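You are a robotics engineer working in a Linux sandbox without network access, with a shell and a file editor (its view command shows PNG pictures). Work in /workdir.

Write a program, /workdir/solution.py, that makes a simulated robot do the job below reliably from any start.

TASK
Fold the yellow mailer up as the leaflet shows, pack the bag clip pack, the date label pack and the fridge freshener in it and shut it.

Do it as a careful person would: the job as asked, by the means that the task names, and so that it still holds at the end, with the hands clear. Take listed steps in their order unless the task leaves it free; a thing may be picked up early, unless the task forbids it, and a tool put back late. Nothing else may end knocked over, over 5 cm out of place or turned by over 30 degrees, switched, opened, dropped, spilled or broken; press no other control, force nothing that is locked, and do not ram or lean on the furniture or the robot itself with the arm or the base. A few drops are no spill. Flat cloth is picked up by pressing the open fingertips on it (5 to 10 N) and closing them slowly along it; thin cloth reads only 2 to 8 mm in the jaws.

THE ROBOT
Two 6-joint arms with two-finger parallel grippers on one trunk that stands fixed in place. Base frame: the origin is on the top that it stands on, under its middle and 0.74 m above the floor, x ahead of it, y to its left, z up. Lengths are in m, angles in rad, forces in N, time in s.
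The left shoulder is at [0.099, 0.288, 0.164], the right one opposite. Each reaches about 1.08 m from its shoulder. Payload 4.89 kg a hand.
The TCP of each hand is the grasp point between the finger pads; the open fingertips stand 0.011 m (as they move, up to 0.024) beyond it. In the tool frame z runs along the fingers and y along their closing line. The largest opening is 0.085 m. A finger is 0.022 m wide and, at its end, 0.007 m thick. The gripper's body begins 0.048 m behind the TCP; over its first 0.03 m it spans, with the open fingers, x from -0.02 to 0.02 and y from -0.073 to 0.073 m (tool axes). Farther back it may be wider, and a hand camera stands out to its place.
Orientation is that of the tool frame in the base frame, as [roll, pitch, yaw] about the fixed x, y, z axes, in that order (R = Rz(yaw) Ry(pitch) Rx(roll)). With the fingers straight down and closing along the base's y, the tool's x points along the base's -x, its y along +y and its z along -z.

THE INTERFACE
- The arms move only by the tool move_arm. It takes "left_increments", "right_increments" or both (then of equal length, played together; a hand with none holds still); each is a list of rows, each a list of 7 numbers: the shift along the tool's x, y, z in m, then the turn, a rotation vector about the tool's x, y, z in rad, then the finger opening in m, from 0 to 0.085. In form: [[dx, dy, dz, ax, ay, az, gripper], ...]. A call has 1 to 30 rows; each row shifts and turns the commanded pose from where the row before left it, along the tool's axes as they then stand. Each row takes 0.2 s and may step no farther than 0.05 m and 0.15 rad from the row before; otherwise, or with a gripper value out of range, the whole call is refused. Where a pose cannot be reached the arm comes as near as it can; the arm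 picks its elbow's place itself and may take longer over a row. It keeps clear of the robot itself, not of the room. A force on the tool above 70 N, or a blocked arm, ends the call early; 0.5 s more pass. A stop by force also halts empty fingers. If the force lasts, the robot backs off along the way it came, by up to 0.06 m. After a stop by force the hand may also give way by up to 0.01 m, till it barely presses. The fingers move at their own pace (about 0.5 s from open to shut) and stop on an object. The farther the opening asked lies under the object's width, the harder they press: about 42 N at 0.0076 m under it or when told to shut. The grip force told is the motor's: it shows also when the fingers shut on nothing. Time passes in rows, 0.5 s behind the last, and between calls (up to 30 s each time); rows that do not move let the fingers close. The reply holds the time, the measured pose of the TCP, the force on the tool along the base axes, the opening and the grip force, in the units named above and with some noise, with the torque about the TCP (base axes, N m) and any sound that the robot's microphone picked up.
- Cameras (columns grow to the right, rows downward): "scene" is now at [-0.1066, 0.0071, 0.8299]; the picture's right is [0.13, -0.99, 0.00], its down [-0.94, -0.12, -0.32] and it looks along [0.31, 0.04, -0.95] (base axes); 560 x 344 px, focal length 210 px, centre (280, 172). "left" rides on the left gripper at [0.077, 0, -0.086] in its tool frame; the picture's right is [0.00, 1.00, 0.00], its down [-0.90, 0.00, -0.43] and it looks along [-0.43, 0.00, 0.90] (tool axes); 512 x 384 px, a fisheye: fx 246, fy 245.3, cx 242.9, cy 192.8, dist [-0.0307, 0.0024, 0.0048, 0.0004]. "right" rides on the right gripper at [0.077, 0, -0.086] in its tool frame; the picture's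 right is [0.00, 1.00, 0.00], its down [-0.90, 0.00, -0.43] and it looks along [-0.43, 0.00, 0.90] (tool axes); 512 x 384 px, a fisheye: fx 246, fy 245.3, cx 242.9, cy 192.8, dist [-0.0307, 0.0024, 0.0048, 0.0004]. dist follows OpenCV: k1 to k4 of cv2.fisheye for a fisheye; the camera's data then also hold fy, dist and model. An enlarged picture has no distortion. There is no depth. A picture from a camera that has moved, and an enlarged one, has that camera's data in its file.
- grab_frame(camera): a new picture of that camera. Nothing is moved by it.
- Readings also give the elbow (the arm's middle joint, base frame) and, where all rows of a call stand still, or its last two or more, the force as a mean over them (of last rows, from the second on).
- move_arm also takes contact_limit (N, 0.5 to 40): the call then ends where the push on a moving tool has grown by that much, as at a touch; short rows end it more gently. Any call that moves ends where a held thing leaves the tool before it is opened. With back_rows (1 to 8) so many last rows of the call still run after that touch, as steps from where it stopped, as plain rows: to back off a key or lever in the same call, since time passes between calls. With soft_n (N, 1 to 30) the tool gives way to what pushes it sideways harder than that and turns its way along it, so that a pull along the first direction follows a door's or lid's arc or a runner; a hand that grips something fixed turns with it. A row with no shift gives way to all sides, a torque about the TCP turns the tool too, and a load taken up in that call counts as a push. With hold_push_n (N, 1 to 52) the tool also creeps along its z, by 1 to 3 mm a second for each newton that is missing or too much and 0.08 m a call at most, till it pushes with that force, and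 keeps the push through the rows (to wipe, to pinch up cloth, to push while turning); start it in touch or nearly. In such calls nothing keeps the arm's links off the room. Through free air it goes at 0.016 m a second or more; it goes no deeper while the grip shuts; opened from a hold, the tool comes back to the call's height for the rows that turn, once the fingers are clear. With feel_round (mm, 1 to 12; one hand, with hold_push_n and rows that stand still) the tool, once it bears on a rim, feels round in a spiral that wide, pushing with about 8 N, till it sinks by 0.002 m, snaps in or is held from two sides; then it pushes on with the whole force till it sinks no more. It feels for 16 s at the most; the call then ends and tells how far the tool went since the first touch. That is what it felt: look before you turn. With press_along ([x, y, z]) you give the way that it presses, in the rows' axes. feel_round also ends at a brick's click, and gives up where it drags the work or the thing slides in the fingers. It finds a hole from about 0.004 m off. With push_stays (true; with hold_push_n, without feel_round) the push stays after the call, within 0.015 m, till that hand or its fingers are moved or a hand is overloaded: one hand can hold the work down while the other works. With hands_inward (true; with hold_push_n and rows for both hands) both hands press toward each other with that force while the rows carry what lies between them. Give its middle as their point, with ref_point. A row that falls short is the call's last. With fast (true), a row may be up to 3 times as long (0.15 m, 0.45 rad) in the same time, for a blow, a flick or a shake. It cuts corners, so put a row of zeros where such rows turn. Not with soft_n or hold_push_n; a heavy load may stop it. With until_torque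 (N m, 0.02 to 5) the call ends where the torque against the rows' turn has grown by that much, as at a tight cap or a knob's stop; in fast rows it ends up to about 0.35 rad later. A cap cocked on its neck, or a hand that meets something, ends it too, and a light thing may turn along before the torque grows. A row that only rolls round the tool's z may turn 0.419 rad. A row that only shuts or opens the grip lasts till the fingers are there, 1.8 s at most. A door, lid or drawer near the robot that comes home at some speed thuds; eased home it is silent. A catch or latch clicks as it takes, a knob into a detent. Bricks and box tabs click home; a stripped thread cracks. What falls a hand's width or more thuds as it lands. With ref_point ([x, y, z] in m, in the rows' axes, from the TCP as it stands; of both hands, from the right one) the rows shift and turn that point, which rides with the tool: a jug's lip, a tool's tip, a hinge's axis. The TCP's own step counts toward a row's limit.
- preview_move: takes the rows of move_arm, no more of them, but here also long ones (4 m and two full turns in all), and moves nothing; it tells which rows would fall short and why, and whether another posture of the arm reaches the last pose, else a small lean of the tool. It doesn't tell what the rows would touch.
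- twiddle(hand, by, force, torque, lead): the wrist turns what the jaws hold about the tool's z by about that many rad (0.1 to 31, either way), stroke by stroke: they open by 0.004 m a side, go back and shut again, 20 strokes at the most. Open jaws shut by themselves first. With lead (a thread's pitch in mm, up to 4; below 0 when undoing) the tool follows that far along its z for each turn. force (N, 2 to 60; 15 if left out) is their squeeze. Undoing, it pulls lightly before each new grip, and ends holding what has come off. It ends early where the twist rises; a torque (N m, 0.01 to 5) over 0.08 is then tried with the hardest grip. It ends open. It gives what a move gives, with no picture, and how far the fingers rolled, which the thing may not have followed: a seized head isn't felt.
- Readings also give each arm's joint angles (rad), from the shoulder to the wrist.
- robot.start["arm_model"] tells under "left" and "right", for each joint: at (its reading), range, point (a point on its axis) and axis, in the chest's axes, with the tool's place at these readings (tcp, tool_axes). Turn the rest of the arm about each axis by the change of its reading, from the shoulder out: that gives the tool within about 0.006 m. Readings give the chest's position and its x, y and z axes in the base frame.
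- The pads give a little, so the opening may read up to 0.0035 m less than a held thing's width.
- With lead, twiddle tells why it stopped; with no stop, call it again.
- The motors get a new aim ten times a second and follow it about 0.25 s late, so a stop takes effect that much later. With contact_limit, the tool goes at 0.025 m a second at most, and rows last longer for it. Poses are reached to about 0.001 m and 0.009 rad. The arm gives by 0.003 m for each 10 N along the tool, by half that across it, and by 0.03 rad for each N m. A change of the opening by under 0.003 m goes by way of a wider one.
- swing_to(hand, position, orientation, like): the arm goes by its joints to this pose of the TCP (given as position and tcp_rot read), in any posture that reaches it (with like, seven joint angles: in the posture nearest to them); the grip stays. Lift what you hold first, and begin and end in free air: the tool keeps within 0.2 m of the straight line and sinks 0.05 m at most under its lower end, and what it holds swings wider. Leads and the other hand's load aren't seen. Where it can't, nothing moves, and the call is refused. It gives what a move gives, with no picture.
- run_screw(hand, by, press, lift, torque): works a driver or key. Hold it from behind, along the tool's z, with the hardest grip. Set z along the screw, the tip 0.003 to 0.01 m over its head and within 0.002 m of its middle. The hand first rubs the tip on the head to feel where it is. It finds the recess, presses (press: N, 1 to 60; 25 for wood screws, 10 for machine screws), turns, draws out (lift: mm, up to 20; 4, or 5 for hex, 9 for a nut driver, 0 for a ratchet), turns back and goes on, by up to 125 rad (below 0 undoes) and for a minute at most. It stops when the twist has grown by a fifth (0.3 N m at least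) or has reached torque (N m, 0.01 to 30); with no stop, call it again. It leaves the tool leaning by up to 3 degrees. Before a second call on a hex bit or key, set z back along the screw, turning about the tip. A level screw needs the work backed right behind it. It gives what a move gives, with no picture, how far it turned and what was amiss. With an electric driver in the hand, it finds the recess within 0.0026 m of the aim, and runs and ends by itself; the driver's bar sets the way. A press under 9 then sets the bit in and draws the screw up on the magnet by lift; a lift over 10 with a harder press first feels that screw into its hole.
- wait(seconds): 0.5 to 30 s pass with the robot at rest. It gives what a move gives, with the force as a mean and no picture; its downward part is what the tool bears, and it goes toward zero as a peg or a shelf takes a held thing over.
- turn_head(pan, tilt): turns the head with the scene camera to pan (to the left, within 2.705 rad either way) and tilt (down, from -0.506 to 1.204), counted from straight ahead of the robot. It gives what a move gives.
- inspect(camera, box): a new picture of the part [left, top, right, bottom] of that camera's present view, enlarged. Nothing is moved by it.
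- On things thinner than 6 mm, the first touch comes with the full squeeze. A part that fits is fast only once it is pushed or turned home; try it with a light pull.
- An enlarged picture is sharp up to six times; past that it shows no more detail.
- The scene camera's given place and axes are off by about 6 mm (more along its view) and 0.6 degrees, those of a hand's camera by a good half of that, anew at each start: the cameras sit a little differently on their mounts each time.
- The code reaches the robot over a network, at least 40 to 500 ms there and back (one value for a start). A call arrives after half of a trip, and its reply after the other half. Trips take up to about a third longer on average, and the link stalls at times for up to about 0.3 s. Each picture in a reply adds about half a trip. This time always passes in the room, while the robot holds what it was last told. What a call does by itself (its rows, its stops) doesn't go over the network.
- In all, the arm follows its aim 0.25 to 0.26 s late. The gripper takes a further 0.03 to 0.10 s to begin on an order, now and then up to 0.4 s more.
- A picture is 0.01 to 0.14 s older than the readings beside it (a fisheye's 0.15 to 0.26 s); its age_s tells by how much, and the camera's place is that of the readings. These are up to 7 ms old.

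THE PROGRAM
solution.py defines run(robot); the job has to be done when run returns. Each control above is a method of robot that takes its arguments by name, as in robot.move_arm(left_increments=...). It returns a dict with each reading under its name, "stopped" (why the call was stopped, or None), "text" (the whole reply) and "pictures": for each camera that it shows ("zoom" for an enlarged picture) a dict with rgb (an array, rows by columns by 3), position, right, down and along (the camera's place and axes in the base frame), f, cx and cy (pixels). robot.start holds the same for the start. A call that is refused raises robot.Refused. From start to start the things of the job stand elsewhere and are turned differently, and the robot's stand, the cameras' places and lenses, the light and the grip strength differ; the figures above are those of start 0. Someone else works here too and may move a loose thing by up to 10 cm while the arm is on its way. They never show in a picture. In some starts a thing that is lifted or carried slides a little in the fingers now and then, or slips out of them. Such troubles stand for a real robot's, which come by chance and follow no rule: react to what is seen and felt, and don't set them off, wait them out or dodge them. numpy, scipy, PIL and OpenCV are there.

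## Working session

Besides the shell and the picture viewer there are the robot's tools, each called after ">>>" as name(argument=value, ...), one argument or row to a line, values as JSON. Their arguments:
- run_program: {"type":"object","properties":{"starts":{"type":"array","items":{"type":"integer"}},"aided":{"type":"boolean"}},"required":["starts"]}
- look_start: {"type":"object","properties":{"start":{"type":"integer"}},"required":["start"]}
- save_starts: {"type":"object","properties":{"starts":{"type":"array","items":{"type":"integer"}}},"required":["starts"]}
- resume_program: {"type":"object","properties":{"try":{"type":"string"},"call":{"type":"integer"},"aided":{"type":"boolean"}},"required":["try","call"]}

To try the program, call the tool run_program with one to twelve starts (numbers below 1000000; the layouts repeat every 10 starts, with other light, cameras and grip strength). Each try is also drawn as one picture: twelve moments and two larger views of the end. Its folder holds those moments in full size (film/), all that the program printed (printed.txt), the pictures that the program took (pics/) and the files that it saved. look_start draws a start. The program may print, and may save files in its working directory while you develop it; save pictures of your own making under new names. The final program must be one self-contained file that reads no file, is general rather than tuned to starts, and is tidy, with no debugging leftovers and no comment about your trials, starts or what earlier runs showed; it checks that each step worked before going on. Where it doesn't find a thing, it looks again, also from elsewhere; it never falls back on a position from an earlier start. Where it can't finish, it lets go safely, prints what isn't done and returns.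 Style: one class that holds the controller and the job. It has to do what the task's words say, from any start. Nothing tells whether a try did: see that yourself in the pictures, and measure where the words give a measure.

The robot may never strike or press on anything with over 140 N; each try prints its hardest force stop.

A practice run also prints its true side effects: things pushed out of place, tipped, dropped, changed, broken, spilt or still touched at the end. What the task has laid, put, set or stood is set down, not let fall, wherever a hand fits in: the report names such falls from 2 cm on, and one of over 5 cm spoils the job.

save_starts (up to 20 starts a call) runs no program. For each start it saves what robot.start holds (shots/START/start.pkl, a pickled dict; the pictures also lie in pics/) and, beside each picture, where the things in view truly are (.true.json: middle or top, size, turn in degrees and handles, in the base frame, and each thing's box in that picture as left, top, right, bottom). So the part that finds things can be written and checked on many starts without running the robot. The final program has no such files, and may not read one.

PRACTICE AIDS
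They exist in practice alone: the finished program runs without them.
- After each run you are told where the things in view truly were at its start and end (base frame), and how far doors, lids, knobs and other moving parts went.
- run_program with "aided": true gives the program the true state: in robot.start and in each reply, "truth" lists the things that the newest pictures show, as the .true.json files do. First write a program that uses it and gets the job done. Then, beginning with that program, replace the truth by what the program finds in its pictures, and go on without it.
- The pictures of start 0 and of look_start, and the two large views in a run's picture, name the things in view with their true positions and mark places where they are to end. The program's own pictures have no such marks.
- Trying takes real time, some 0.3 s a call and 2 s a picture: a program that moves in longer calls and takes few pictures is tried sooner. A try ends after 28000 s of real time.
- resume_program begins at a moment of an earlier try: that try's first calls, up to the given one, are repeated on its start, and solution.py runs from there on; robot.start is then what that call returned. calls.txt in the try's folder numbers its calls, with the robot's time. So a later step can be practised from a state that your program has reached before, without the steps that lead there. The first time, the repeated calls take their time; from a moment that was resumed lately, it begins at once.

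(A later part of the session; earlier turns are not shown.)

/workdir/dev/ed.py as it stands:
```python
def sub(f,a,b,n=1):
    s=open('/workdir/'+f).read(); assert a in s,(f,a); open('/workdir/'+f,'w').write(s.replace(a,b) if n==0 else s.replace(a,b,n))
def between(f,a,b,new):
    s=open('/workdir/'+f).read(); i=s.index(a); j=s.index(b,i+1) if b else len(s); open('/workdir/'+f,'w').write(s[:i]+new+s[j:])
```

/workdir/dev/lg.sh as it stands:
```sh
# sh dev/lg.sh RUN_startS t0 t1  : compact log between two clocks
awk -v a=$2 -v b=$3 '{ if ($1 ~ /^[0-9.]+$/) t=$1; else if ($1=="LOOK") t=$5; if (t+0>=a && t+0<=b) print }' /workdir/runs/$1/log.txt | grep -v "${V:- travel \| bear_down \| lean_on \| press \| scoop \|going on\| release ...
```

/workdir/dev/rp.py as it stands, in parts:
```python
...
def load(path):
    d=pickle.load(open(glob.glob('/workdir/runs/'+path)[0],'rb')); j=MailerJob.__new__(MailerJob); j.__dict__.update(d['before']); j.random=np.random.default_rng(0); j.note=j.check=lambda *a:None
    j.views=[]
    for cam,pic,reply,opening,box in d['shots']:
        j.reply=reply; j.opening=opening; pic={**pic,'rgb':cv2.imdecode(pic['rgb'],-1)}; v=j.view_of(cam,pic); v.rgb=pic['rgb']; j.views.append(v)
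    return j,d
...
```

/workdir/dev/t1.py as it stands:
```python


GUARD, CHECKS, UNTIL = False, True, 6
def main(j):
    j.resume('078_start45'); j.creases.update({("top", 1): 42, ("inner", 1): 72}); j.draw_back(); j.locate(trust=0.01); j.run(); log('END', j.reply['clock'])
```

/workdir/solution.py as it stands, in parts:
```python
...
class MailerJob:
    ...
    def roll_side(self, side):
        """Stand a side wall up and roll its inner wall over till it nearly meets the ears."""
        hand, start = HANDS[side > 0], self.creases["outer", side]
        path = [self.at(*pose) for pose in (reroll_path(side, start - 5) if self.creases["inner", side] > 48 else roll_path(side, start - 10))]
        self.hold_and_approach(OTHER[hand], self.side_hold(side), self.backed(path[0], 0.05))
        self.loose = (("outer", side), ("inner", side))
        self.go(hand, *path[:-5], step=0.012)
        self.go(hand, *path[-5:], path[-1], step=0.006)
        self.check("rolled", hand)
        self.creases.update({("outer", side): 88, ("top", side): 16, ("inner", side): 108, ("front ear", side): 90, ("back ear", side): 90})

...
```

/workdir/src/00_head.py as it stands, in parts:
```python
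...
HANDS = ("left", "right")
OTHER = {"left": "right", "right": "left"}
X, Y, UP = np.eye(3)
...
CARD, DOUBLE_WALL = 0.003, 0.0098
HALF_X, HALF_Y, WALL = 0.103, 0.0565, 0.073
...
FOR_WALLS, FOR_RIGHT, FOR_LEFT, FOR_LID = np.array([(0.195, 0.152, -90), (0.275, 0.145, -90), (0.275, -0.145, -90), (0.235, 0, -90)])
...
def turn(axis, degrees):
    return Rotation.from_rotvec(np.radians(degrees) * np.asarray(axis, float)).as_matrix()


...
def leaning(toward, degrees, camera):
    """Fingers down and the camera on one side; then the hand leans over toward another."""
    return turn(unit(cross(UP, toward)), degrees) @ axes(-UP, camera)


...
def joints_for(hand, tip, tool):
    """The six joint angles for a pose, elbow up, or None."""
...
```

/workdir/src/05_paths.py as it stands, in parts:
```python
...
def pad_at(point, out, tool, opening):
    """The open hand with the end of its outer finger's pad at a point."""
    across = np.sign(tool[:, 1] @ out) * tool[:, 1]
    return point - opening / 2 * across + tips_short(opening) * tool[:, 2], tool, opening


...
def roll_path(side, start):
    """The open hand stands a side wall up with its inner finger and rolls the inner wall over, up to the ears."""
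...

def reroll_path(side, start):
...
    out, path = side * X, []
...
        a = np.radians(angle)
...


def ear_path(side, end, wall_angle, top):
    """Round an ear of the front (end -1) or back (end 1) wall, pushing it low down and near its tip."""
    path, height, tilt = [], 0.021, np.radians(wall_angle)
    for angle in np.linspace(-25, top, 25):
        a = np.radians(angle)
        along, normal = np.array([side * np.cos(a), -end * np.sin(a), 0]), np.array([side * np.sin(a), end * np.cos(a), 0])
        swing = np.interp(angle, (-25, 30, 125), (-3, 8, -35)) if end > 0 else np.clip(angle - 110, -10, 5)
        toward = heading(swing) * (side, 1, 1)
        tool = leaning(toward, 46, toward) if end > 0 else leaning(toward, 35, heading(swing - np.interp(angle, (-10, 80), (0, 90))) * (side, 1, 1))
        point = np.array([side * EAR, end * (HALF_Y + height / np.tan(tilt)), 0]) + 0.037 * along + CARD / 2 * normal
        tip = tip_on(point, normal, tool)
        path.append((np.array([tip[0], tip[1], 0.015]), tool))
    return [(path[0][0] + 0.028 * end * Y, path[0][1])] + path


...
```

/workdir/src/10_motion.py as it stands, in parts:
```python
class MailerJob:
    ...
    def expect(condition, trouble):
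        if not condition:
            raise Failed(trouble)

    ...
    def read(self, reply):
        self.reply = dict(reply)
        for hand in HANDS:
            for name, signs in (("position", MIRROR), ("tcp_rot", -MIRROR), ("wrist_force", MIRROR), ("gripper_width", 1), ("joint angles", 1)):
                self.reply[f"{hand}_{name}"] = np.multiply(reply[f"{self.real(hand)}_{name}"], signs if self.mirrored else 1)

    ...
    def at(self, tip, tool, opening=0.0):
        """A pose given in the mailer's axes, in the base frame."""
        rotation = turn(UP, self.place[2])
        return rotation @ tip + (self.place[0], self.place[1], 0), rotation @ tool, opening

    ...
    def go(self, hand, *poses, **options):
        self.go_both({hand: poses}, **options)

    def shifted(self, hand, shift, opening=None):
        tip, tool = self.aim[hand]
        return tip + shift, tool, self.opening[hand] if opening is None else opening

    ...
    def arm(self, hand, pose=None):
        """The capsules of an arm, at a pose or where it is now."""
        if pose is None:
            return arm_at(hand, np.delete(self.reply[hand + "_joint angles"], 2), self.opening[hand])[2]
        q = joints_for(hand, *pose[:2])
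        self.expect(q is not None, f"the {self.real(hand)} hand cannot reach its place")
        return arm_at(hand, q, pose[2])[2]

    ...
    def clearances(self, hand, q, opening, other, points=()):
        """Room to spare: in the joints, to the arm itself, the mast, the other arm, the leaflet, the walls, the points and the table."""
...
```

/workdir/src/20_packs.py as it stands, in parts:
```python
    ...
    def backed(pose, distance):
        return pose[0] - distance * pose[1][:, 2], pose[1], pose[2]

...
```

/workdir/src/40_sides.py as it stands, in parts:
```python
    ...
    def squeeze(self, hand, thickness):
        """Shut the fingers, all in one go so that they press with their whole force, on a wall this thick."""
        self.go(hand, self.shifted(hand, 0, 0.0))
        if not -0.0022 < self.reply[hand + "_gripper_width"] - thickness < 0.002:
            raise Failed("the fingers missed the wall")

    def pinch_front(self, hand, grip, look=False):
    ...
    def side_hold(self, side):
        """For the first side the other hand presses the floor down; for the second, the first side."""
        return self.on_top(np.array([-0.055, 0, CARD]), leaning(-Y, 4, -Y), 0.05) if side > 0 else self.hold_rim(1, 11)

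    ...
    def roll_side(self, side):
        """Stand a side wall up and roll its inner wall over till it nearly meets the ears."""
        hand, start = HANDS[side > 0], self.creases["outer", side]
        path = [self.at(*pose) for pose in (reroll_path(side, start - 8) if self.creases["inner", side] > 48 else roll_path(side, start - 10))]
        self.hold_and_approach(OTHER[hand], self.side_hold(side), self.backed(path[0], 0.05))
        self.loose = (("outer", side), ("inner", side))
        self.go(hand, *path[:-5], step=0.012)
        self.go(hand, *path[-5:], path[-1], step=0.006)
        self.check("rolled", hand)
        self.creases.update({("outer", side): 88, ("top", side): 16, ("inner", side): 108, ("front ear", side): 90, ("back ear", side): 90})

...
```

```bash
cd /workdir && cat > dev/e1.py <<'EOF'
from ed import *
between('src/05_paths.py','def reroll_path','def ear_path','''def reroll_path(side, start):
    """The outer finger stands a rolled side wall that has sprung back up again; only then the inner one bears on it."""
    out, path = side * X, []
    tool = turn(X, 12) @ leaning(out, 24, -Y)
    for angle in np.linspace(start, 90, 10):
        a = np.radians(angle)
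        apart = CARD / 2 + 0.014 * np.sin(np.radians(max(0, 66 - angle)))
        touch = (HALF_X + 0.061 * np.cos(a) + apart * np.sin(a)) * out + (0.061 * np.sin(a) - apart * np.cos(a)) * UP
        path.append(pad_at(touch, out, tool, np.interp(angle, (68, 90), (0.085, 0.058))))
    return path + roll_path(side, 80)[-2:]


''')
f='src/40_sides.py'
sub(f,'reroll_path(side, start - 5)','reroll_path(side, start - 8)')
sub(f,'''            self.go(hand, self.shifted(hand, 0, 0.0))
            self.go(hand, self.at(tip, tool))
''','''            self.go(hand, self.shifted(hand, 0, 0.0))
            self.go(hand, self.at(tip, tool))
            self.expect(0.006 < self.reply[hand + "_gripper_width"] < 0.016, "a side wall is not rolled in between the fingers")
''')
EOF
(cd dev && python3 e1.py); cat > dev/f30.py <<'EOF'
exec(open('dev/rp.py').read())
j,d=load('078_start41/looks/035*'); j.reply=d['shots'][0][2]
def cl(h,pose,other): return (j.clearances(h,joints_for(h,*pose[:2]),pose[2],other)*1000).round()[:6]
for side,pl in((1,FOR_RIGHT),(-1,FOR_LEFT)):
  j.place=pl; h=HANDS[side>0]; far=j.arm(OTHER[h],j.side_hold(side))
  for p in reroll_path(side,42)[::3]: print(side,p[0],p[2],cl(h,j.backed(j.at(*p),.05),far),cl(h,j.at(*p),far))
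EOF
python3 dev/f30.py; grep -h "lock_side" runs/07[68]*/log.txt | grep -v heard | grep "/[1-3][0-9]N" | grep -o " w[0-9.]*" | cut -c3- | cut -d. -f1 | sort -n | uniq -c | tr '\n' ';'; sed -i 's/True, 6/True, 4/' dev/t1.py; sh dev/mk.sh
```

```text
1 [ 0.109 -0.001  0.041] 0.085 [ 69.  76.  91.  56. 100. 204.] [ 73.  76.  80.  35.  97. 201.]
1 [ 0.094 -0.001  0.055] 0.085 [ 79.  76.  96.  46.  96. 201.] [ 82.  75.  83.  19.  94. 198.]
1 [ 0.082 -0.001  0.065] 0.07763636363636364 [ 87.  75. 100.  42.  93. 198.] [ 90.  75.  87.   9.  91. 196.]
1 [ 0.076 -0.002  0.068] 0.058 [ 90.  75. 102.  45.  92. 197.] [ 93.  75.  88.  12.  90. 195.]
-1 [-0.109 -0.001  0.041] 0.085 [ 69.  76.  91. 168. 453. 204.] [ 73.  76.  80. 152. 431. 201.]
-1 [-0.094 -0.001  0.055] 0.085 [ 79.  76.  96. 152. 449. 201.] [ 82.  75.  83. 137. 425. 198.]
-1 [-0.082 -0.001  0.065] 0.07763636363636364 [ 87.  75. 100. 142. 444. 198.] [ 90.  75.  87. 127. 420. 196.]
-1 [-0.076 -0.002  0.068] 0.058 [ 90.  75. 102. 146. 442. 197.] [ 93.  75.  88. 124. 418. 195.]
      1 8;     48 9;      7 10;      4 11;      4 12;      3 13;      3 14;      1 15;      2 16;
```

>>> resume_program(
  try="078_start45",
  call=284,
  aided=true,
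)

```text
start 45: the program ran to its end; ended at 574 s after 55 calls; force stops 0; side effects: none; picture: runs/081_start45/film.png
truly, at the start (base frame, m): yellow mailer middle [0.193, -0.019, 0.002], turned -72.0 degrees; bag clip pack middle [0.088, 0.272, 0.009], turned -177.0 degrees; yellow mailer inside top [0.197, -0.018, 0.003], turned -72.0 degrees; date label pack middle [0.251, 0.233, 0.008], turned -133.0 degrees; fridge freshener middle [0.109, -0.266, 0.009], turned -61.0 degrees; yellow mailer right lid wing middle [0.405, -0.077, 0.002], turned to 0.0 degrees (shut 90.0, open 0.0); mailer leaflet middle [0.427, -0.448, 0.133], turned -101.0 degrees; yellow mailer left lid wing middle [0.333, 0.15, 0.002], turned to 0.0 degrees (shut 90.0, open 0.0); yellow mailer right back ear middle [0.318, -0.111, 0.002], turned to 0.0 degrees (shut 90.0, open 0.0); yellow mailer tuck flap middle [0.453, 0.063, 0.002], turned to -0.0 degrees (shut 90.0, open 0.0); yellow mailer lid middle [0.369, 0.037, 0.002], turned to -0.0 degrees (shut 90.0, open 0.0); yellow mailer right inner wall middle [0.26, -0.228, 0.002], turned to 0.0 degrees (shut 90.0, open 0.0); yellow mailer right wall top middle [0.248, -0.19, 0.002], turned to 0.0 degrees (shut 90.0, open 0.0)
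truly, at the end (base frame, m): yellow mailer middle [0.275, 0.159, 0.002], turned -96.0 degrees; bag clip pack middle [-0.029, 0.222, 0.009], turned -177.0 degrees; yellow mailer inside top [0.279, 0.158, 0.003], turned -96.0 degrees; date label pack middle [0.42, 0.4, 0.008], turned -180.0 degrees; fridge freshener middle [0.066, -0.221, 0.009], turned -61.0 degrees; yellow mailer left lid wing middle [0.341, 0.271, 0.129], turned to -10.4 degrees (shut 90.0, open 0.0); yellow mailer right lid wing middle [0.31, 0.035, 0.128], turned to 0.0 degrees (shut 90.0, open 0.0); yellow mailer left back ear middle [0.344, 0.277, 0.037], turned to 1.7 degrees (shut 90.0, open 0.0); yellow mailer right wall top middle [0.264, 0.059, 0.075], turned to 80.7 degrees (shut 90.0, open 0.0); yellow mailer left wall top middle [0.294, 0.337, 0.002], turned to 1.0 degrees (shut 90.0, open 0.0); yellow mailer left inner wall middle [0.298, 0.376, 0.003], turned to 0.1 degrees (shut 90.0, open 0.0); yellow mailer left outer wall middle [0.29, 0.298, 0.002], turned to 0.3 degrees (shut 90.0, open 0.0); yellow mailer right front ear middle [0.229, 0.063, 0.039], turned to 89.5 degrees (shut 90.0, open 0.0); yellow mailer right inner wall middle [0.264, 0.063, 0.04], turned to 98.7 degrees (shut 90.0, open 0.0); yellow mailer right outer wall middle [0.264, 0.056, 0.038], turned to 89.7 degrees (shut 90.0, open 0.0); yellow mailer left front ear middle [0.221, 0.289, 0.036], turned to -16.1 degrees (shut 90.0, open 0.0)
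truly, parts that move: yellow mailer right lid wing turns from 90 (shut) to 0 (open) degrees: 0 at the start, 0 to 0 on the way, 0 at the end; yellow mailer left lid wing turns from 90 (shut) to 0 (open) degrees: 0 at the start, -23.2 to 0 on the way, -10.4 at the end; yellow mailer right back ear turns from 90 (shut) to 0 (open) degrees: 0 at the start, 0 to 91.3 on the way, 89.5 at the end; yellow mailer tuck flap turns from 90 (shut) to 0 (open) degrees: -0 at the start, -0 to 1.1 on the way, 1.1 at the end; yellow mailer lid turns from 90 (shut) to 0 (open) degrees: -0 at the start, -0 to 10.4 on the way, 10.4 at the end; yellow mailer right inner wall turns from 90 (shut) to 0 (open) degrees: 0 at the start, 0 to 121.6 on the way, 98.7 at the end; yellow mailer right wall top turns from 90 (shut) to 0 (open) degrees: 0 at the start, 0 to 84.7 on the way, 80.7 at the end; yellow mailer left back ear turns from 90 (shut) to 0 (open) degrees: 1.5 at the start, 0 to 1.7 on the way, 1.7 at the end
```

```bash
cd /workdir && sh dev/lg.sh 081_start45 500 900 | grep -v "^LK.*confirm\|unpinch\|squeeze" | cut -c1-150 | head -40
```

```text
LK1 locate 504.6 pics 3 share 0.74 err [0.1 1.2 0.6] Lwin+26 Rinn-12 Rtop+12 Rwin-4 Rfe+9 flap+3
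 M[1 -0 2.]/-91.0/t0 Lwin=-9 Rinn=72 Lbe=2 Rtop=40 Rfe=81 Rout=51
#### MARK 4 side_wall (1,) clock 504.6
520.2 roll_side r [82 -1 65] e [0.3 0 0.3] F [1 0 -1] w78.9 H[-1 -4 24] 
522.4 roll_side r [81 2 50] e [-0.3 -0 -0 ] F [1 0 0] w49.6 H[-1 -5 24] 
 TRUTH rolled M[1 -0 2.]/-91.0/t0 Rtop=43 Rinn=78 Rout=90 Rfe=90 Rbe=91 front=77 back=71 Lbe=2 Lfe=-16
531.1 pinch_front l [-41 -57 46] e [-0.8 -0.2 0.5] F [1 0 0] w35.6 
542.5 hold_back_wall l [-91 57 28] e [0.5 0.8 -0.2] F [0 0 0] w40.1 
545.1 lock_side r [92 0 36] e [-0.6 0.1 -0.2] F [0 0 1] w36.0 
546.0 lock_side r [94 0 35] e [1.3 -0.4 -0.8] F [5 -2 0] w9.1/21N H[-3 2 0] 
546.8 lock_side r [97 0 36] e [-2.1 0.1 -0.2] F [-9 2 0] w9.1/20N H[8 -1 5] 
 TRUTH shut M[-3 -0 2.]/-90.0/t0 Rinn=121 Rtop=58 Rout=90 Rfe=90 Rbe=90 Lwin=-22 back=90
549.2 lock_side r [96 0 35] e [-3.6 0.4 -1 ] F [-1 0 0] w14.2 H[2 0 4] 
550.6 lock_side r [101 0 20] e [1.1 0.1 4.4] F [-8 1 5] w16.1/4N H[5 -1 4] 
551.5 lock_side r [100 1 20] e [0.4 0.7 4.1] F [-12 1 4] w11.2/6N H[9 -1 5] 
552.5 press_home r [100 0 17] e [0.4 0.2 4.8] F [-11 1 6] w10.9/5N H[8 -2 6] 
553.5 press_home r [99 0 14] e [-0 0.3 4.8] F [-10 2 7] w10.9/5N H[9 -2 6] 
554.5 press_home r [100 0 13] e [0.1 0.1 7.5] F [-9 0 13] w10.4/4N H[8 -2 4] 
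555.5 press_home r [99 0 12] e [-0.1 0 10.3] F [-6 1 21] w10.2/4N H[9 -2 5] 
556.5 press_home r [99 0 12] e [-0.3 -0.2 13.5] F [-5 0 26] w10.2/4N H[8 -3 6] 
557.5 press_home r [99 -1 11] e [-0.5 -0.6 16 ] F [-5 -2 34] w9.5/3N H[7 0 3] 
558.5 press_home r [99 -1 10] e [-0.8 -0.8 18.8] F [-4 -3 42] w9.5/3N H[8 -1 2] 
559.4 press_home r [99 -1 10] e [-0.7 -0.9 21.7] F [-2 -3 50] w9.8/3N H[7 -1 2] heard: click, click
 TRUTH pressed M[-2 1 2.]/-90.0/t0 Rout=90 Rinn=100 Rfe=90 Rbe=90 Rtop=80 Lwin=-22 back=89 front=83
560.6 press_home r [99 -1 9] e [-0.7 -1 17.8] F [-1 -3 45] w9.8/3N H[7 -2 5] 
561.6 press_home r [99 -1 9] e [-0.4 -1 14.4] F [-7 -2 30] w9.8/3N H[7 -1 4] 
562.5 press_home r [99 -1 10] e [-0.3 -1 11.1] F [-9 -1 22] w10.1/4N H[7 -1 4] 
564.0 lock_side r [101 0 10] e [1.4 -0.2 6 ] F [-7 1 8] w16.4 H[8 -1 3] 
565.5 lock_side r [103 -1 36] e [3.1 -0.9 -0.4] F [-8 1 -5] w17.9/4N H[9 0 8] 
567.3 lock_side r [102 -1 35] e [2.9 -0.9 -1.3] F [0 0 0] w44.8 H[1 -1 3] 
568.5 lock_side r [103 -22 103] e [1.8 -0.1 2.1] F [0 0 0] w44.8 H[1 -2 1] 
LK3 locate 573.0 pics 3 share 0.72 Rout~0.4 err [0.2 1.1 0.2] Lwin+29 Rfe-6 Rinn+3
 M[1 -0 2.]/-96.0/t0 Lwin=-10 Lbe=2 Rtop=81 Rfe=90 Rinn=99 Rout=90 Lfe=-16
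STOPPED AS ASKED
```

```bash
cd /workdir && wc -l src/* dev/dbg.py && cat dev/mk.sh dev/t0.py && cat src/00_head.py src/05_paths.py
```

```text
   274 src/00_head.py
   135 src/05_paths.py
   261 src/07_sight.py
   298 src/10_motion.py
   280 src/15_look.py
   270 src/20_packs.py
   218 src/30_fold.py
   230 src/40_sides.py
   135 src/50_lid.py
    48 src/60_job.py
   170 dev/dbg.py
  2319 total
cd /workdir && cat src/*.py dev/dbg.py dev/t1.py > solution.py && python3 -c "import ast;ast.parse(open('solution.py').read())"


GUARD, CHECKS, UNTIL = False, True, 99
def main(j):
    j.run(); log("END", j.reply["clock"])
"""Fold a roll-end mailer, pack three small packs in it and shut it, with two arms.

Hand poses are those of the shut fingertips. The mailer's own axes start in the middle of its
floor: x runs to its right side wall, y to its lid, z up. Angles of creases are in degrees.
The steps are written for a leaflet on the robot's right; with one on its left they are done mirrored.
"""
import copy
import re
from contextlib import suppress
from types import SimpleNamespace

import cv2
import numpy as np
from scipy.spatial import cKDTree
from scipy.spatial.transform import Rotation

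HANDS = ("left", "right")
OTHER = {"left": "right", "right": "left"}
X, Y, UP = np.eye(3)
MIRROR = np.array([1, -1, 1])

# Gripper: the shut tips lie TIP beyond the TCP; PAD is half their size along the tool's x and y.
TIP = 0.0243
PAD = (0.011, 0.0075)
STIFFNESS = 3600.0
SCOOP_OPENING = 0.05

# Right arm (the left one is its mirror image): shoulder, link lengths and joint ranges.
SHOULDER = np.array([0.06, -0.42, 0.164])
BASES = np.array([SHOULDER, SHOULDER * MIRROR])
UPPER, FORE, WRIST_1, WRIST_2, FLANGE = 0.425, 0.392, 0.134, 0.100, 0.242
JOINT_LOW = np.array([-2.967, -1.658, 0.25, -1.152, 0.30, -3.054])
JOINT_HIGH = np.array([2.967, 1.955, 2.862, 4.765, 2.84, 3.054])
LINK_RADII = np.array([0.065, 0.06, 0.05, 0.055, 0.038, 0.04, 0.04, 0.04, 0.04, 0.018, 0.012, 0.012, 0.022])
SELF_MARGIN = np.array([[0.04 if 5 <= j <= 7 and i <= 2 else 0.03 if j >= 8 and i <= 4 else -1.0
                         for j in range(13)] for i in range(13)])
OTHER_MARGIN = np.array([[0.03 if min(i, j) <= 2 else 0.02 if min(i, j) <= 4 else 0.008 for j in range(13)] for i in range(13)])
MAST = (np.array([[0, 0, 0.05], [-0.09, 0, 0.11], [0.0, 0, 0.12]]),
        np.array([[0, 0, 0.06], [0.045, 0, 0.11], [-0.13, 0, 0.8]]), np.array([0.05, 0.028, 0.024]))

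# The blank: thickness, and the distances of its creases and edges from the middle of the floor.
CARD, DOUBLE_WALL = 0.003, 0.0098
HALF_X, HALF_Y, WALL = 0.103, 0.0565, 0.073
WALL_TOP, INNER, SIDE_END = 0.1762, 0.183, 0.2535
EAR, EAR_END, WING, WING_END = 0.100, 0.151, 0.092, 0.155
LID, FLAP, FLAP_END = 0.1296, 0.2389, 0.305

# Card springs back by nearly half, so front and back wall are pushed this far over to stay upright.
OVERFOLD = {"front": 159, "back": 153}

# The packs: length, width and height.
PACKS = {"date label pack": (0.085, 0.050, 0.016), "fridge freshener": (0.075, 0.045, 0.017),
         "bag clip pack": (0.100, 0.045, 0.018)}

# What a pixel may show.
HIDDEN, GREY, TABLE, YELLOW, WHITE, RED, GREEN, BLUE = range(8)
PACK_COLOURS = {"date label pack": BLUE, "fridge freshener": GREEN, "bag clip pack": RED}
PACK_TINTS = {"date label pack": (-1, 0, 1), "fridge freshener": (-0.8, 1.3, -0.5), "bag clip pack": (0.5, -0.25, -0.25)}
LEAFLET_LEAN = 30

# Places (x, y, turn) of the mailer at which both arms can do the steps, with its lid away from the robot.
FOR_WALLS, FOR_RIGHT, FOR_LEFT, FOR_LID = np.array([(0.195, 0.152, -90), (0.275, 0.145, -90), (0.275, -0.145, -90), (0.235, 0, -90)])


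def blank_panels():
    """Name: (parent, point of its crease, way from the crease into the panel, outline lying flat)."""
    def strip(x0, x1, y0, y1):
        return [(x0, y0), (x1, y0), (x1, y1), (x0, y1)]

    corner = [(0.065 + 0.022 * np.cos(a), FLAP_END - 0.022 + 0.022 * np.sin(a)) for a in np.radians([0, 30, 60, 90])]
    panels = {
        "floor": (None, None, None, strip(-HALF_X, HALF_X, -HALF_Y, HALF_Y)),
        "front": ("floor", (0, -HALF_Y), (0, -1), strip(-EAR, EAR, -LID, -HALF_Y)),
        "back": ("floor", (0, HALF_Y), (0, 1), strip(-EAR, EAR, HALF_Y, LID)),
        "lid": ("back", (0, LID), (0, 1), strip(-WING, WING, LID, FLAP)),
        "flap": ("lid", (0, FLAP), (0, 1),
                 [(0.087, FLAP)] + corner + [(-x, y) for x, y in corner[::-1]] + [(-0.087, FLAP)]),
    }
    ear = [(EAR, 0.0595), (EAR_END, 0.0595), (EAR_END, 0.111), (0.127, 0.125), (EAR, 0.127)]
    wing = [(WING, 0.131), (0.112, 0.138), (0.135, 0.155), (WING_END, 0.179), (WING_END, 0.209), (WING, 0.231)]
    inner = [(INNER, -0.0535), (SIDE_END, -0.051), (SIDE_END, 0.051), (INNER, 0.0535)]
    for side in (1, -1):
        for name, parent, crease, outline in (
                ("outer", "floor", HALF_X, strip(HALF_X, WALL_TOP, -0.058, 0.058)),
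                ("top", ("outer", side), WALL_TOP, strip(WALL_TOP, INNER, -0.0535, 0.0535)),
                ("inner", ("top", side), INNER, inner),
                ("front ear", "front", EAR, [(x, -y) for x, y in ear]),
                ("back ear", "back", EAR, ear),
                ("wing", "lid", WING, wing)):
            panels[name, side] = (parent, (side * crease, 0), (side, 0), [(side * x, y) for x, y in outline])
    return panels


PANELS = blank_panels()


class Failed(Exception):
    """A step that did not work."""


class NoWay(Failed):
    """A hand cannot get to a place, and has not moved."""


def unit(v):
    v = np.asarray(v, float)
    return v / np.linalg.norm(v)


def cross(a, b):
    return np.array([a[1] * b[2] - a[2] * b[1], a[2] * b[0] - a[0] * b[2], a[0] * b[1] - a[1] * b[0]])


def turn(axis, degrees):
    return Rotation.from_rotvec(np.radians(degrees) * np.asarray(axis, float)).as_matrix()


def heading(degrees):
    return np.array([np.cos(np.radians(degrees)), np.sin(np.radians(degrees)), 0.0])


def axes(z, x):
    """Tool axes from the way of the fingers and, roughly, the side that the camera is on."""
    z = unit(z)
    x = unit(np.asarray(x, float) - z * np.dot(x, z))
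    return np.column_stack([x, cross(z, x), z])


def leaning(toward, degrees, camera):
    """Fingers down and the camera on one side; then the hand leans over toward another."""
    return turn(unit(cross(UP, toward)), degrees) @ axes(-UP, camera)


def tip_on(point, normal, tool):
    """Where the shut tips are when their edge or corner touches a face at this point."""
    return point + sum(half * np.tanh(8 * normal @ tool[:, i]) * tool[:, i] for i, half in enumerate(PAD))


def tips_short(opening):
    """How far the tips stand back from their shut place as the jaws open."""
    return 0.0567 - np.sqrt(0.057 ** 2 - (opening / 2 - 0.006) ** 2)


def joints_for(hand, tip, tool):
    """The six joint angles for a pose, elbow up, or None."""
    mirror = MIRROR if hand == "left" else 1
    z, x = tool[:, 2] * mirror, tool[:, 0] * mirror
    wrist = tip * mirror - (FLANGE + TIP) * z - SHOULDER
    radius = np.hypot(wrist[0], wrist[1])
    if radius <= WRIST_1 + 0.01:
        return None
    pan = (np.arctan2(wrist[1], wrist[0]) - np.arcsin(WRIST_1 / radius) + np.pi) % (2 * np.pi) - np.pi
    out = np.array([np.cos(pan), np.sin(pan), 0])
    normal = cross(UP, out)
    link = unit(cross(z, normal) + 1e-9)
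    end = wrist - WRIST_2 * link
    reach, height = end @ out, end[2]
    bend = (reach ** 2 + height ** 2 - UPPER ** 2 - FORE ** 2) / (2 * UPPER * FORE)
    if abs(bend) >= 1:
        return None
    elbow = np.arccos(bend)
    lift = np.arctan2(reach, height) - np.arctan2(FORE * np.sin(elbow), UPPER + FORE * bend)
    first = JOINT_LOW[3] - 0.18
    pitch = (lift + elbow + np.pi / 2 - np.arctan2(link @ out, link[2]) - first) % (2 * np.pi) + first
    return np.array([pan, lift, elbow, pitch, np.arccos(np.clip(z @ normal, -1, 1)),
                     np.arctan2(-x @ cross(z, link), -x @ link)])


def arm_at(hand, q, opening=0.0, loaded=False):
    """The pose of the tips at these joint angles, and the arm as capsules (ends, ends, radii)."""
    out = np.array([np.cos(q[0]), np.sin(q[0]), 0])
    n = cross(UP, out)
    upper, fore, link = (np.sin(a) * out + np.cos(a) * UP for a in (q[1], q[1] + q[2], q[1] + q[2] - q[3] + np.pi / 2))
    elbow = SHOULDER + UPPER * upper
    joint = elbow + FORE * fore
    wrist = joint + WRIST_1 * n + WRIST_2 * link
    z = np.sin(q[4]) * cross(n, link) + np.cos(q[4]) * n
    x = -np.cos(q[5]) * link - np.sin(q[5]) * cross(z, link)
    y, tcp, half = cross(z, x), wrist + FLANGE * z, opening / 2
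    knuckle = (0.05 + 0.3 * half) * y
    ends = np.array([
        (SHOULDER - 0.164 * UP, SHOULDER + 0.02 * UP), (SHOULDER + 0.038 * n, SHOULDER + 0.158 * n),
        (SHOULDER + 0.138 * n, SHOULDER + 0.138 * n + 0.4 * upper), (elbow + 0.027 * n, elbow + 0.147 * n),
        (elbow + 0.007 * n, joint + 0.007 * n), (joint - 0.006 * n, joint + 0.134 * n),
        (wrist - 0.12 * link, wrist), (wrist - 0.02 * z, wrist + 0.07 * z), (wrist + 0.07 * z, tcp - 0.09 * z),
        (tcp - 0.07 * z - knuckle, tcp - 0.07 * z + knuckle),
        (tcp + 0.012 * z + (half + 0.002) * y, tcp - 0.035 * z + (half + 0.018) * y),
        (tcp + 0.012 * z - (half + 0.002) * y, tcp - 0.035 * z - (half + 0.018) * y),
        (tcp - 0.10 * z + 0.04 * x, tcp - 0.10 * z + 0.08 * x)])
    if loaded:
        ends[10:12] = [(edge - 0.045 * x, edge + 0.045 * x) for edge in ends[10:12, 0]]
    mirror = MIRROR if hand == "left" else 1
    ends, z, x = ends * mirror, z * mirror, x * mirror
    return tcp * mirror + TIP * z, np.column_stack([x, cross(z, x), z]), (ends[:, 0], ends[:, 1], LINK_RADII)


def joint_distance(a, b):
    return np.linalg.norm((a - b) * (0.6, 0.6, 0.5, 0.3, 0.25, 0.1))


def way_length(way):
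    return sum(joint_distance(a, b) for a, b in zip(way, way[1:]))


def capsule_gaps(one, two):
    u, v = (one[1] - one[0])[:, None], (two[1] - two[0])[None]
    w = one[0][:, None] - two[0][None]
    uu, vv, uv, uw, vw = ((a * b).sum(-1) for a, b in ((u, u), (v, v), (u, v), (u, w), (v, w)))
    s = np.clip((uv * vw - uw * vv) / np.maximum(uu * vv - uv * uv, 1e-12), 0, 1)
    t = np.clip((uv * s + vw) / vv, 0, 1)
    s = np.clip((uv * t - uw) / uu, 0, 1)
    return np.linalg.norm(w + u * s[..., None] - v * t[..., None], axis=-1) - one[2][:, None] - two[2][None]


def point_gap(capsules, points):
    if not len(points):
        return 1.0
    start, end, radius = capsules
    way = end - start
    length = (way * way).sum(1)
    along = points @ way.T - (start * way).sum(1)
    share = np.clip(along / length, 0, 1)
    square = (points ** 2).sum(1)[:, None] - 2 * points @ start.T + (start ** 2).sum(1) - share * (2 * along - share * length)
    return (np.sqrt(np.maximum(square.min(0), 0)) - radius).min()


def panel_frames(place, creases):
    """For each panel the turn and shift that take it from the flat blank's middle plane to the base frame."""
    frames = {"floor": (turn(UP, place[2]), np.array([place[0], place[1], CARD / 2]))}
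    for name, (parent, point, way, _) in list(PANELS.items())[1:]:
        rotation, shift = frames[parent]
        point, fold = np.array([*point, 0.0]), turn((way[1], -way[0], 0), creases[name])
        frames[name] = (rotation @ fold, shift + rotation @ (point - fold @ point))
    return frames


def outline_points(outline, step):
    corners = np.array(outline, float)
    return np.concatenate([np.linspace(a, b, int(np.linalg.norm(b - a) / step) + 1, endpoint=False)
                           for a, b in zip(corners, np.roll(corners, -1, 0))])


def panel_points(outline):
    rim = outline_points(outline, 0.014)
    middle = rim.mean(0)
    flat = np.concatenate([rim, middle + 0.6 * (rim[::2] - middle), middle + 0.25 * (rim[::5] - middle)])
    return np.column_stack([flat, np.zeros(len(flat))])


PANEL_POINTS = {name: panel_points(panel[3]) for name, panel in PANELS.items()}
FLAT = dict.fromkeys(list(PANELS)[1:], 0.0)
FLAT_POINTS = np.concatenate(list(PANEL_POINTS.values()))


def placed(points, place):
    return points @ turn(UP, place[2]).T + (place[0], place[1], 0)


def nearest(one, two):
    """The least distance, seen from above, between two sets of points."""
    return cKDTree(two[:, :2]).query(one[:, :2])[0].min() if len(two) else 1.0


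def pack_points(name, place):
    length, width, height = PACKS[name]
    grid = np.meshgrid(np.linspace(-length, length, 6) / 2, np.linspace(-width, width, 3) / 2, [height])
    return placed(np.reshape(grid, (3, -1)).T, place)


def route_between(*places):
    """Places of the mailer in small steps from one to the next."""
    legs = [np.linspace(a, b, int(np.abs((b - a) / (0.012, 0.012, 4)).max()) + 1, endpoint=False)
            for a, b in zip(places, places[1:])]
    return np.concatenate(legs + [places[-1:]])


def on_panel(hinge, out, angle, radius, tool):
    """The tips touching the underside of a panel that has been raised by angle from the way out."""
    a = np.radians(angle)
    along, under = np.cos(a) * out + np.sin(a) * UP, np.sin(a) * out - np.cos(a) * UP
    return tip_on(hinge + CARD / 2 * (UP + under) + radius * along, under, tool)


def on_wall(hinge, out, angle, tool):
    """The tips pushing a wall over. They slide toward its crease, so that their friction keeps the blank from moving."""
    a = np.radians(angle)
    along, under = np.cos(a) * out + np.sin(a) * UP, np.sin(a) * out - np.cos(a) * UP
    radius = np.interp(angle, (65, 124, 160), (0.063, 0.056, 0.048))
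    return hinge + CARD / 2 * (UP + under) + radius * along + PAD[0] * abs(under @ tool[:, 0]) * under


def on_edge(hinge, out, angle, length, tool, overlap=0.0):
    """The side of the fingers against the free edge of a panel, with the tips reaching past it by overlap."""
    a = np.radians(angle)
    along, under = np.cos(a) * out + np.sin(a) * UP, np.sin(a) * out - np.cos(a) * UP
    across = unit(out - tool[:, 2] * (out @ tool[:, 2]))
    width = sum(half * abs(across @ tool[:, i]) for i, half in enumerate(PAD))
    return hinge + CARD / 2 * (UP + under) + length * along + width * across + overlap * tool[:, 2]


def pad_at(point, out, tool, opening):
    """The open hand with the end of its outer finger's pad at a point."""
    across = np.sign(tool[:, 1] @ out) * tool[:, 1]
    return point - opening / 2 * across + tips_short(opening) * tool[:, 2], tool, opening


def pad_on_edge(hinge, out, angle, length, tool, opening=SCOOP_OPENING, overlap=0.0):
    """The open hand with the pad of its outer finger against the free edge of a panel."""
    a = np.radians(angle)
    along, under = np.cos(a) * out + np.sin(a) * UP, np.sin(a) * out - np.cos(a) * UP
    return pad_at(hinge + CARD / 2 * (UP + under) + length * along + overlap * tool[:, 2], out, tool, opening)


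def roll_path(side, start):
    """The open hand stands a side wall up with its inner finger and rolls the inner wall over, up to the ears."""
    out, path = side * X, []
    tool = leaning(out, 15, -Y)
    for angle in np.append(np.arange(start, 85, 10), 90):
        a = np.radians(angle)
        touch = HALF_X * out + 0.122 * (np.cos(a) * out + np.sin(a) * UP) + 0.013 * out
        path.append(pad_at(touch, -out, tool, 0.065))
    for angle in np.arange(15, 121, 15):
        a, lean = np.radians(angle), np.interp(angle, (100, 150), (15, 0))
        crease = HALF_X * out + (WALL + CARD / 2) * UP + (INNER - WALL_TOP) * (np.cos(a / 2) * UP - np.sin(a / 2) * out)
        face = np.cos(a) * out + np.sin(a) * UP
        touch = crease + 0.045 * (np.cos(a) * UP - np.sin(a) * out) + CARD / 2 * face
        touch += out * np.interp(angle, (15, 60, 90, 105), (0.012, 0.0075, 0.004, 0))
        apart = (HALF_X + 0.003 - touch @ out) / np.cos(np.radians(lean)) if angle > 90 else 0.065
        path.append(pad_at(touch, -out, turn(X, 18 * angle / 120) @ leaning(out, lean, -Y), apart))
    return path


def reroll_path(side, start):
    """The outer finger stands a rolled side wall that has sprung back up again; only then the inner one bears on it."""
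    out, path = side * X, []
    tool = turn(X, 12) @ leaning(out, 24, -Y)
    for angle in np.linspace(start, 90, 10):
        a = np.radians(angle)
        apart = CARD / 2 + 0.014 * np.sin(np.radians(max(0, 66 - angle)))
        touch = (HALF_X + 0.061 * np.cos(a) + apart * np.sin(a)) * out + (0.061 * np.sin(a) - apart * np.cos(a)) * UP
        path.append(pad_at(touch, out, tool, np.interp(angle, (68, 90), (0.085, 0.058))))
    return path + roll_path(side, 80)[-2:]


def ear_path(side, end, wall_angle, top):
    """Round an ear of the front (end -1) or back (end 1) wall, pushing it low down and near its tip."""
    path, height, tilt = [], 0.021, np.radians(wall_angle)
    for angle in np.linspace(-25, top, 25):
        a = np.radians(angle)
        along, normal = np.array([side * np.cos(a), -end * np.sin(a), 0]), np.array([side * np.sin(a), end * np.cos(a), 0])
        swing = np.interp(angle, (-25, 30, 125), (-3, 8, -35)) if end > 0 else np.clip(angle - 110, -10, 5)
        toward = heading(swing) * (side, 1, 1)
        tool = leaning(toward, 46, toward) if end > 0 else leaning(toward, 35, heading(swing - np.interp(angle, (-10, 80), (0, 90))) * (side, 1, 1))
        point = np.array([side * EAR, end * (HALF_Y + height / np.tan(tilt)), 0]) + 0.037 * along + CARD / 2 * normal
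        tip = tip_on(point, normal, tool)
        path.append((np.array([tip[0], tip[1], 0.015]), tool))
    return [(path[0][0] + 0.028 * end * Y, path[0][1])] + path


def outer_face(creases, panel, x, y):
    """A point of the flat blank on the outer face of a panel, that face's normal, and where the blank's y now points."""
    rotation, shift = panel_frames((0, 0, 0), creases)[panel]
    return rotation @ (x, y, -CARD / 2) + shift, -rotation[:, 2], rotation[:, 1]


def lid_rise(creases):
    return 180 - creases["back"] - creases["lid"]


def with_rise(creases, rise):
    return {**creases, "lid": 180 - creases["back"] - rise}


def wing_path(side, creases, top):
    """Round a wing of the standing lid till it lies nearly on the lid. The tips push it low down, so that the lid gives little."""
    path, behind = [], outer_face(creases, "lid", 0, LID)[1]
    for angle in np.linspace(-22, top, 26):
        radius, gives = np.interp(angle, (30, 100), (0.051, 0.044)), np.interp(angle, (0, 20, 50, 80, 110, 170), (0, 0.01, 0.016, 0.01, 0, -0.01))
        point, normal, along = outer_face({**creases, ("wing", side): angle}, ("wing", side), side * (WING + radius), LID + 0.042)
        tool = axes(-along - np.interp(angle, (0, 60), (0.4, 0.55)) * normal, -Y)
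        path.append((tip_on(point - gives * behind, normal, tool), tool))
    return path


def flap_path(creases, camera):
    """The tuck flap between the fingers, turned forward about its crease while the lid leans back."""
    path = []
    for angle in np.linspace(0, 105, 16):
        point, normal, along = outer_face({**creases, "flap": angle, "lid": creases["lid"] - 0.15 * angle}, "flap", 0, FLAP + 0.03)
        path.append((point - CARD / 2 * normal, axes(-along, camera)))
    return path


def closing_path(creases, camera):
    """The front finger of the open hand brings the lid down by its flap and tucks that in; the rear one presses it home.

    The rear tip keeps sliding toward the flap: a drag the other way would curl it.
    """
    path, opening, start = [], 0.044, lid_rise(creases)
    for rise in [*np.arange(start, 58, -3), *range(56, -3, -2)]:
        shape = with_rise({**creases, "back": np.interp(rise, (70, 105), (90, creases["back"])),
                           "flap": np.interp(rise, (56, min(start, 85)), (119, creases["flap"] + 8))}, rise)
        tool = leaning(Y, np.interp(rise, (0, 24, 32, 56, 110), (-12, -19, -19, -8, 40)), camera)
        if rise > 56:
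            point, out = outer_face(shape, "flap", 0, FLAP + np.interp(rise, (56, 85), (0.041, 0.025)))[0], -Y
        else:
            point, out = outer_face(shape, "lid", 0, LID + np.interp(rise, (-2, 14, 28, 56), (0.096, 0.088, 0.07, 0.066)))[0], Y
        path.append(pad_at(point, out, tool, opening))
    return path
```

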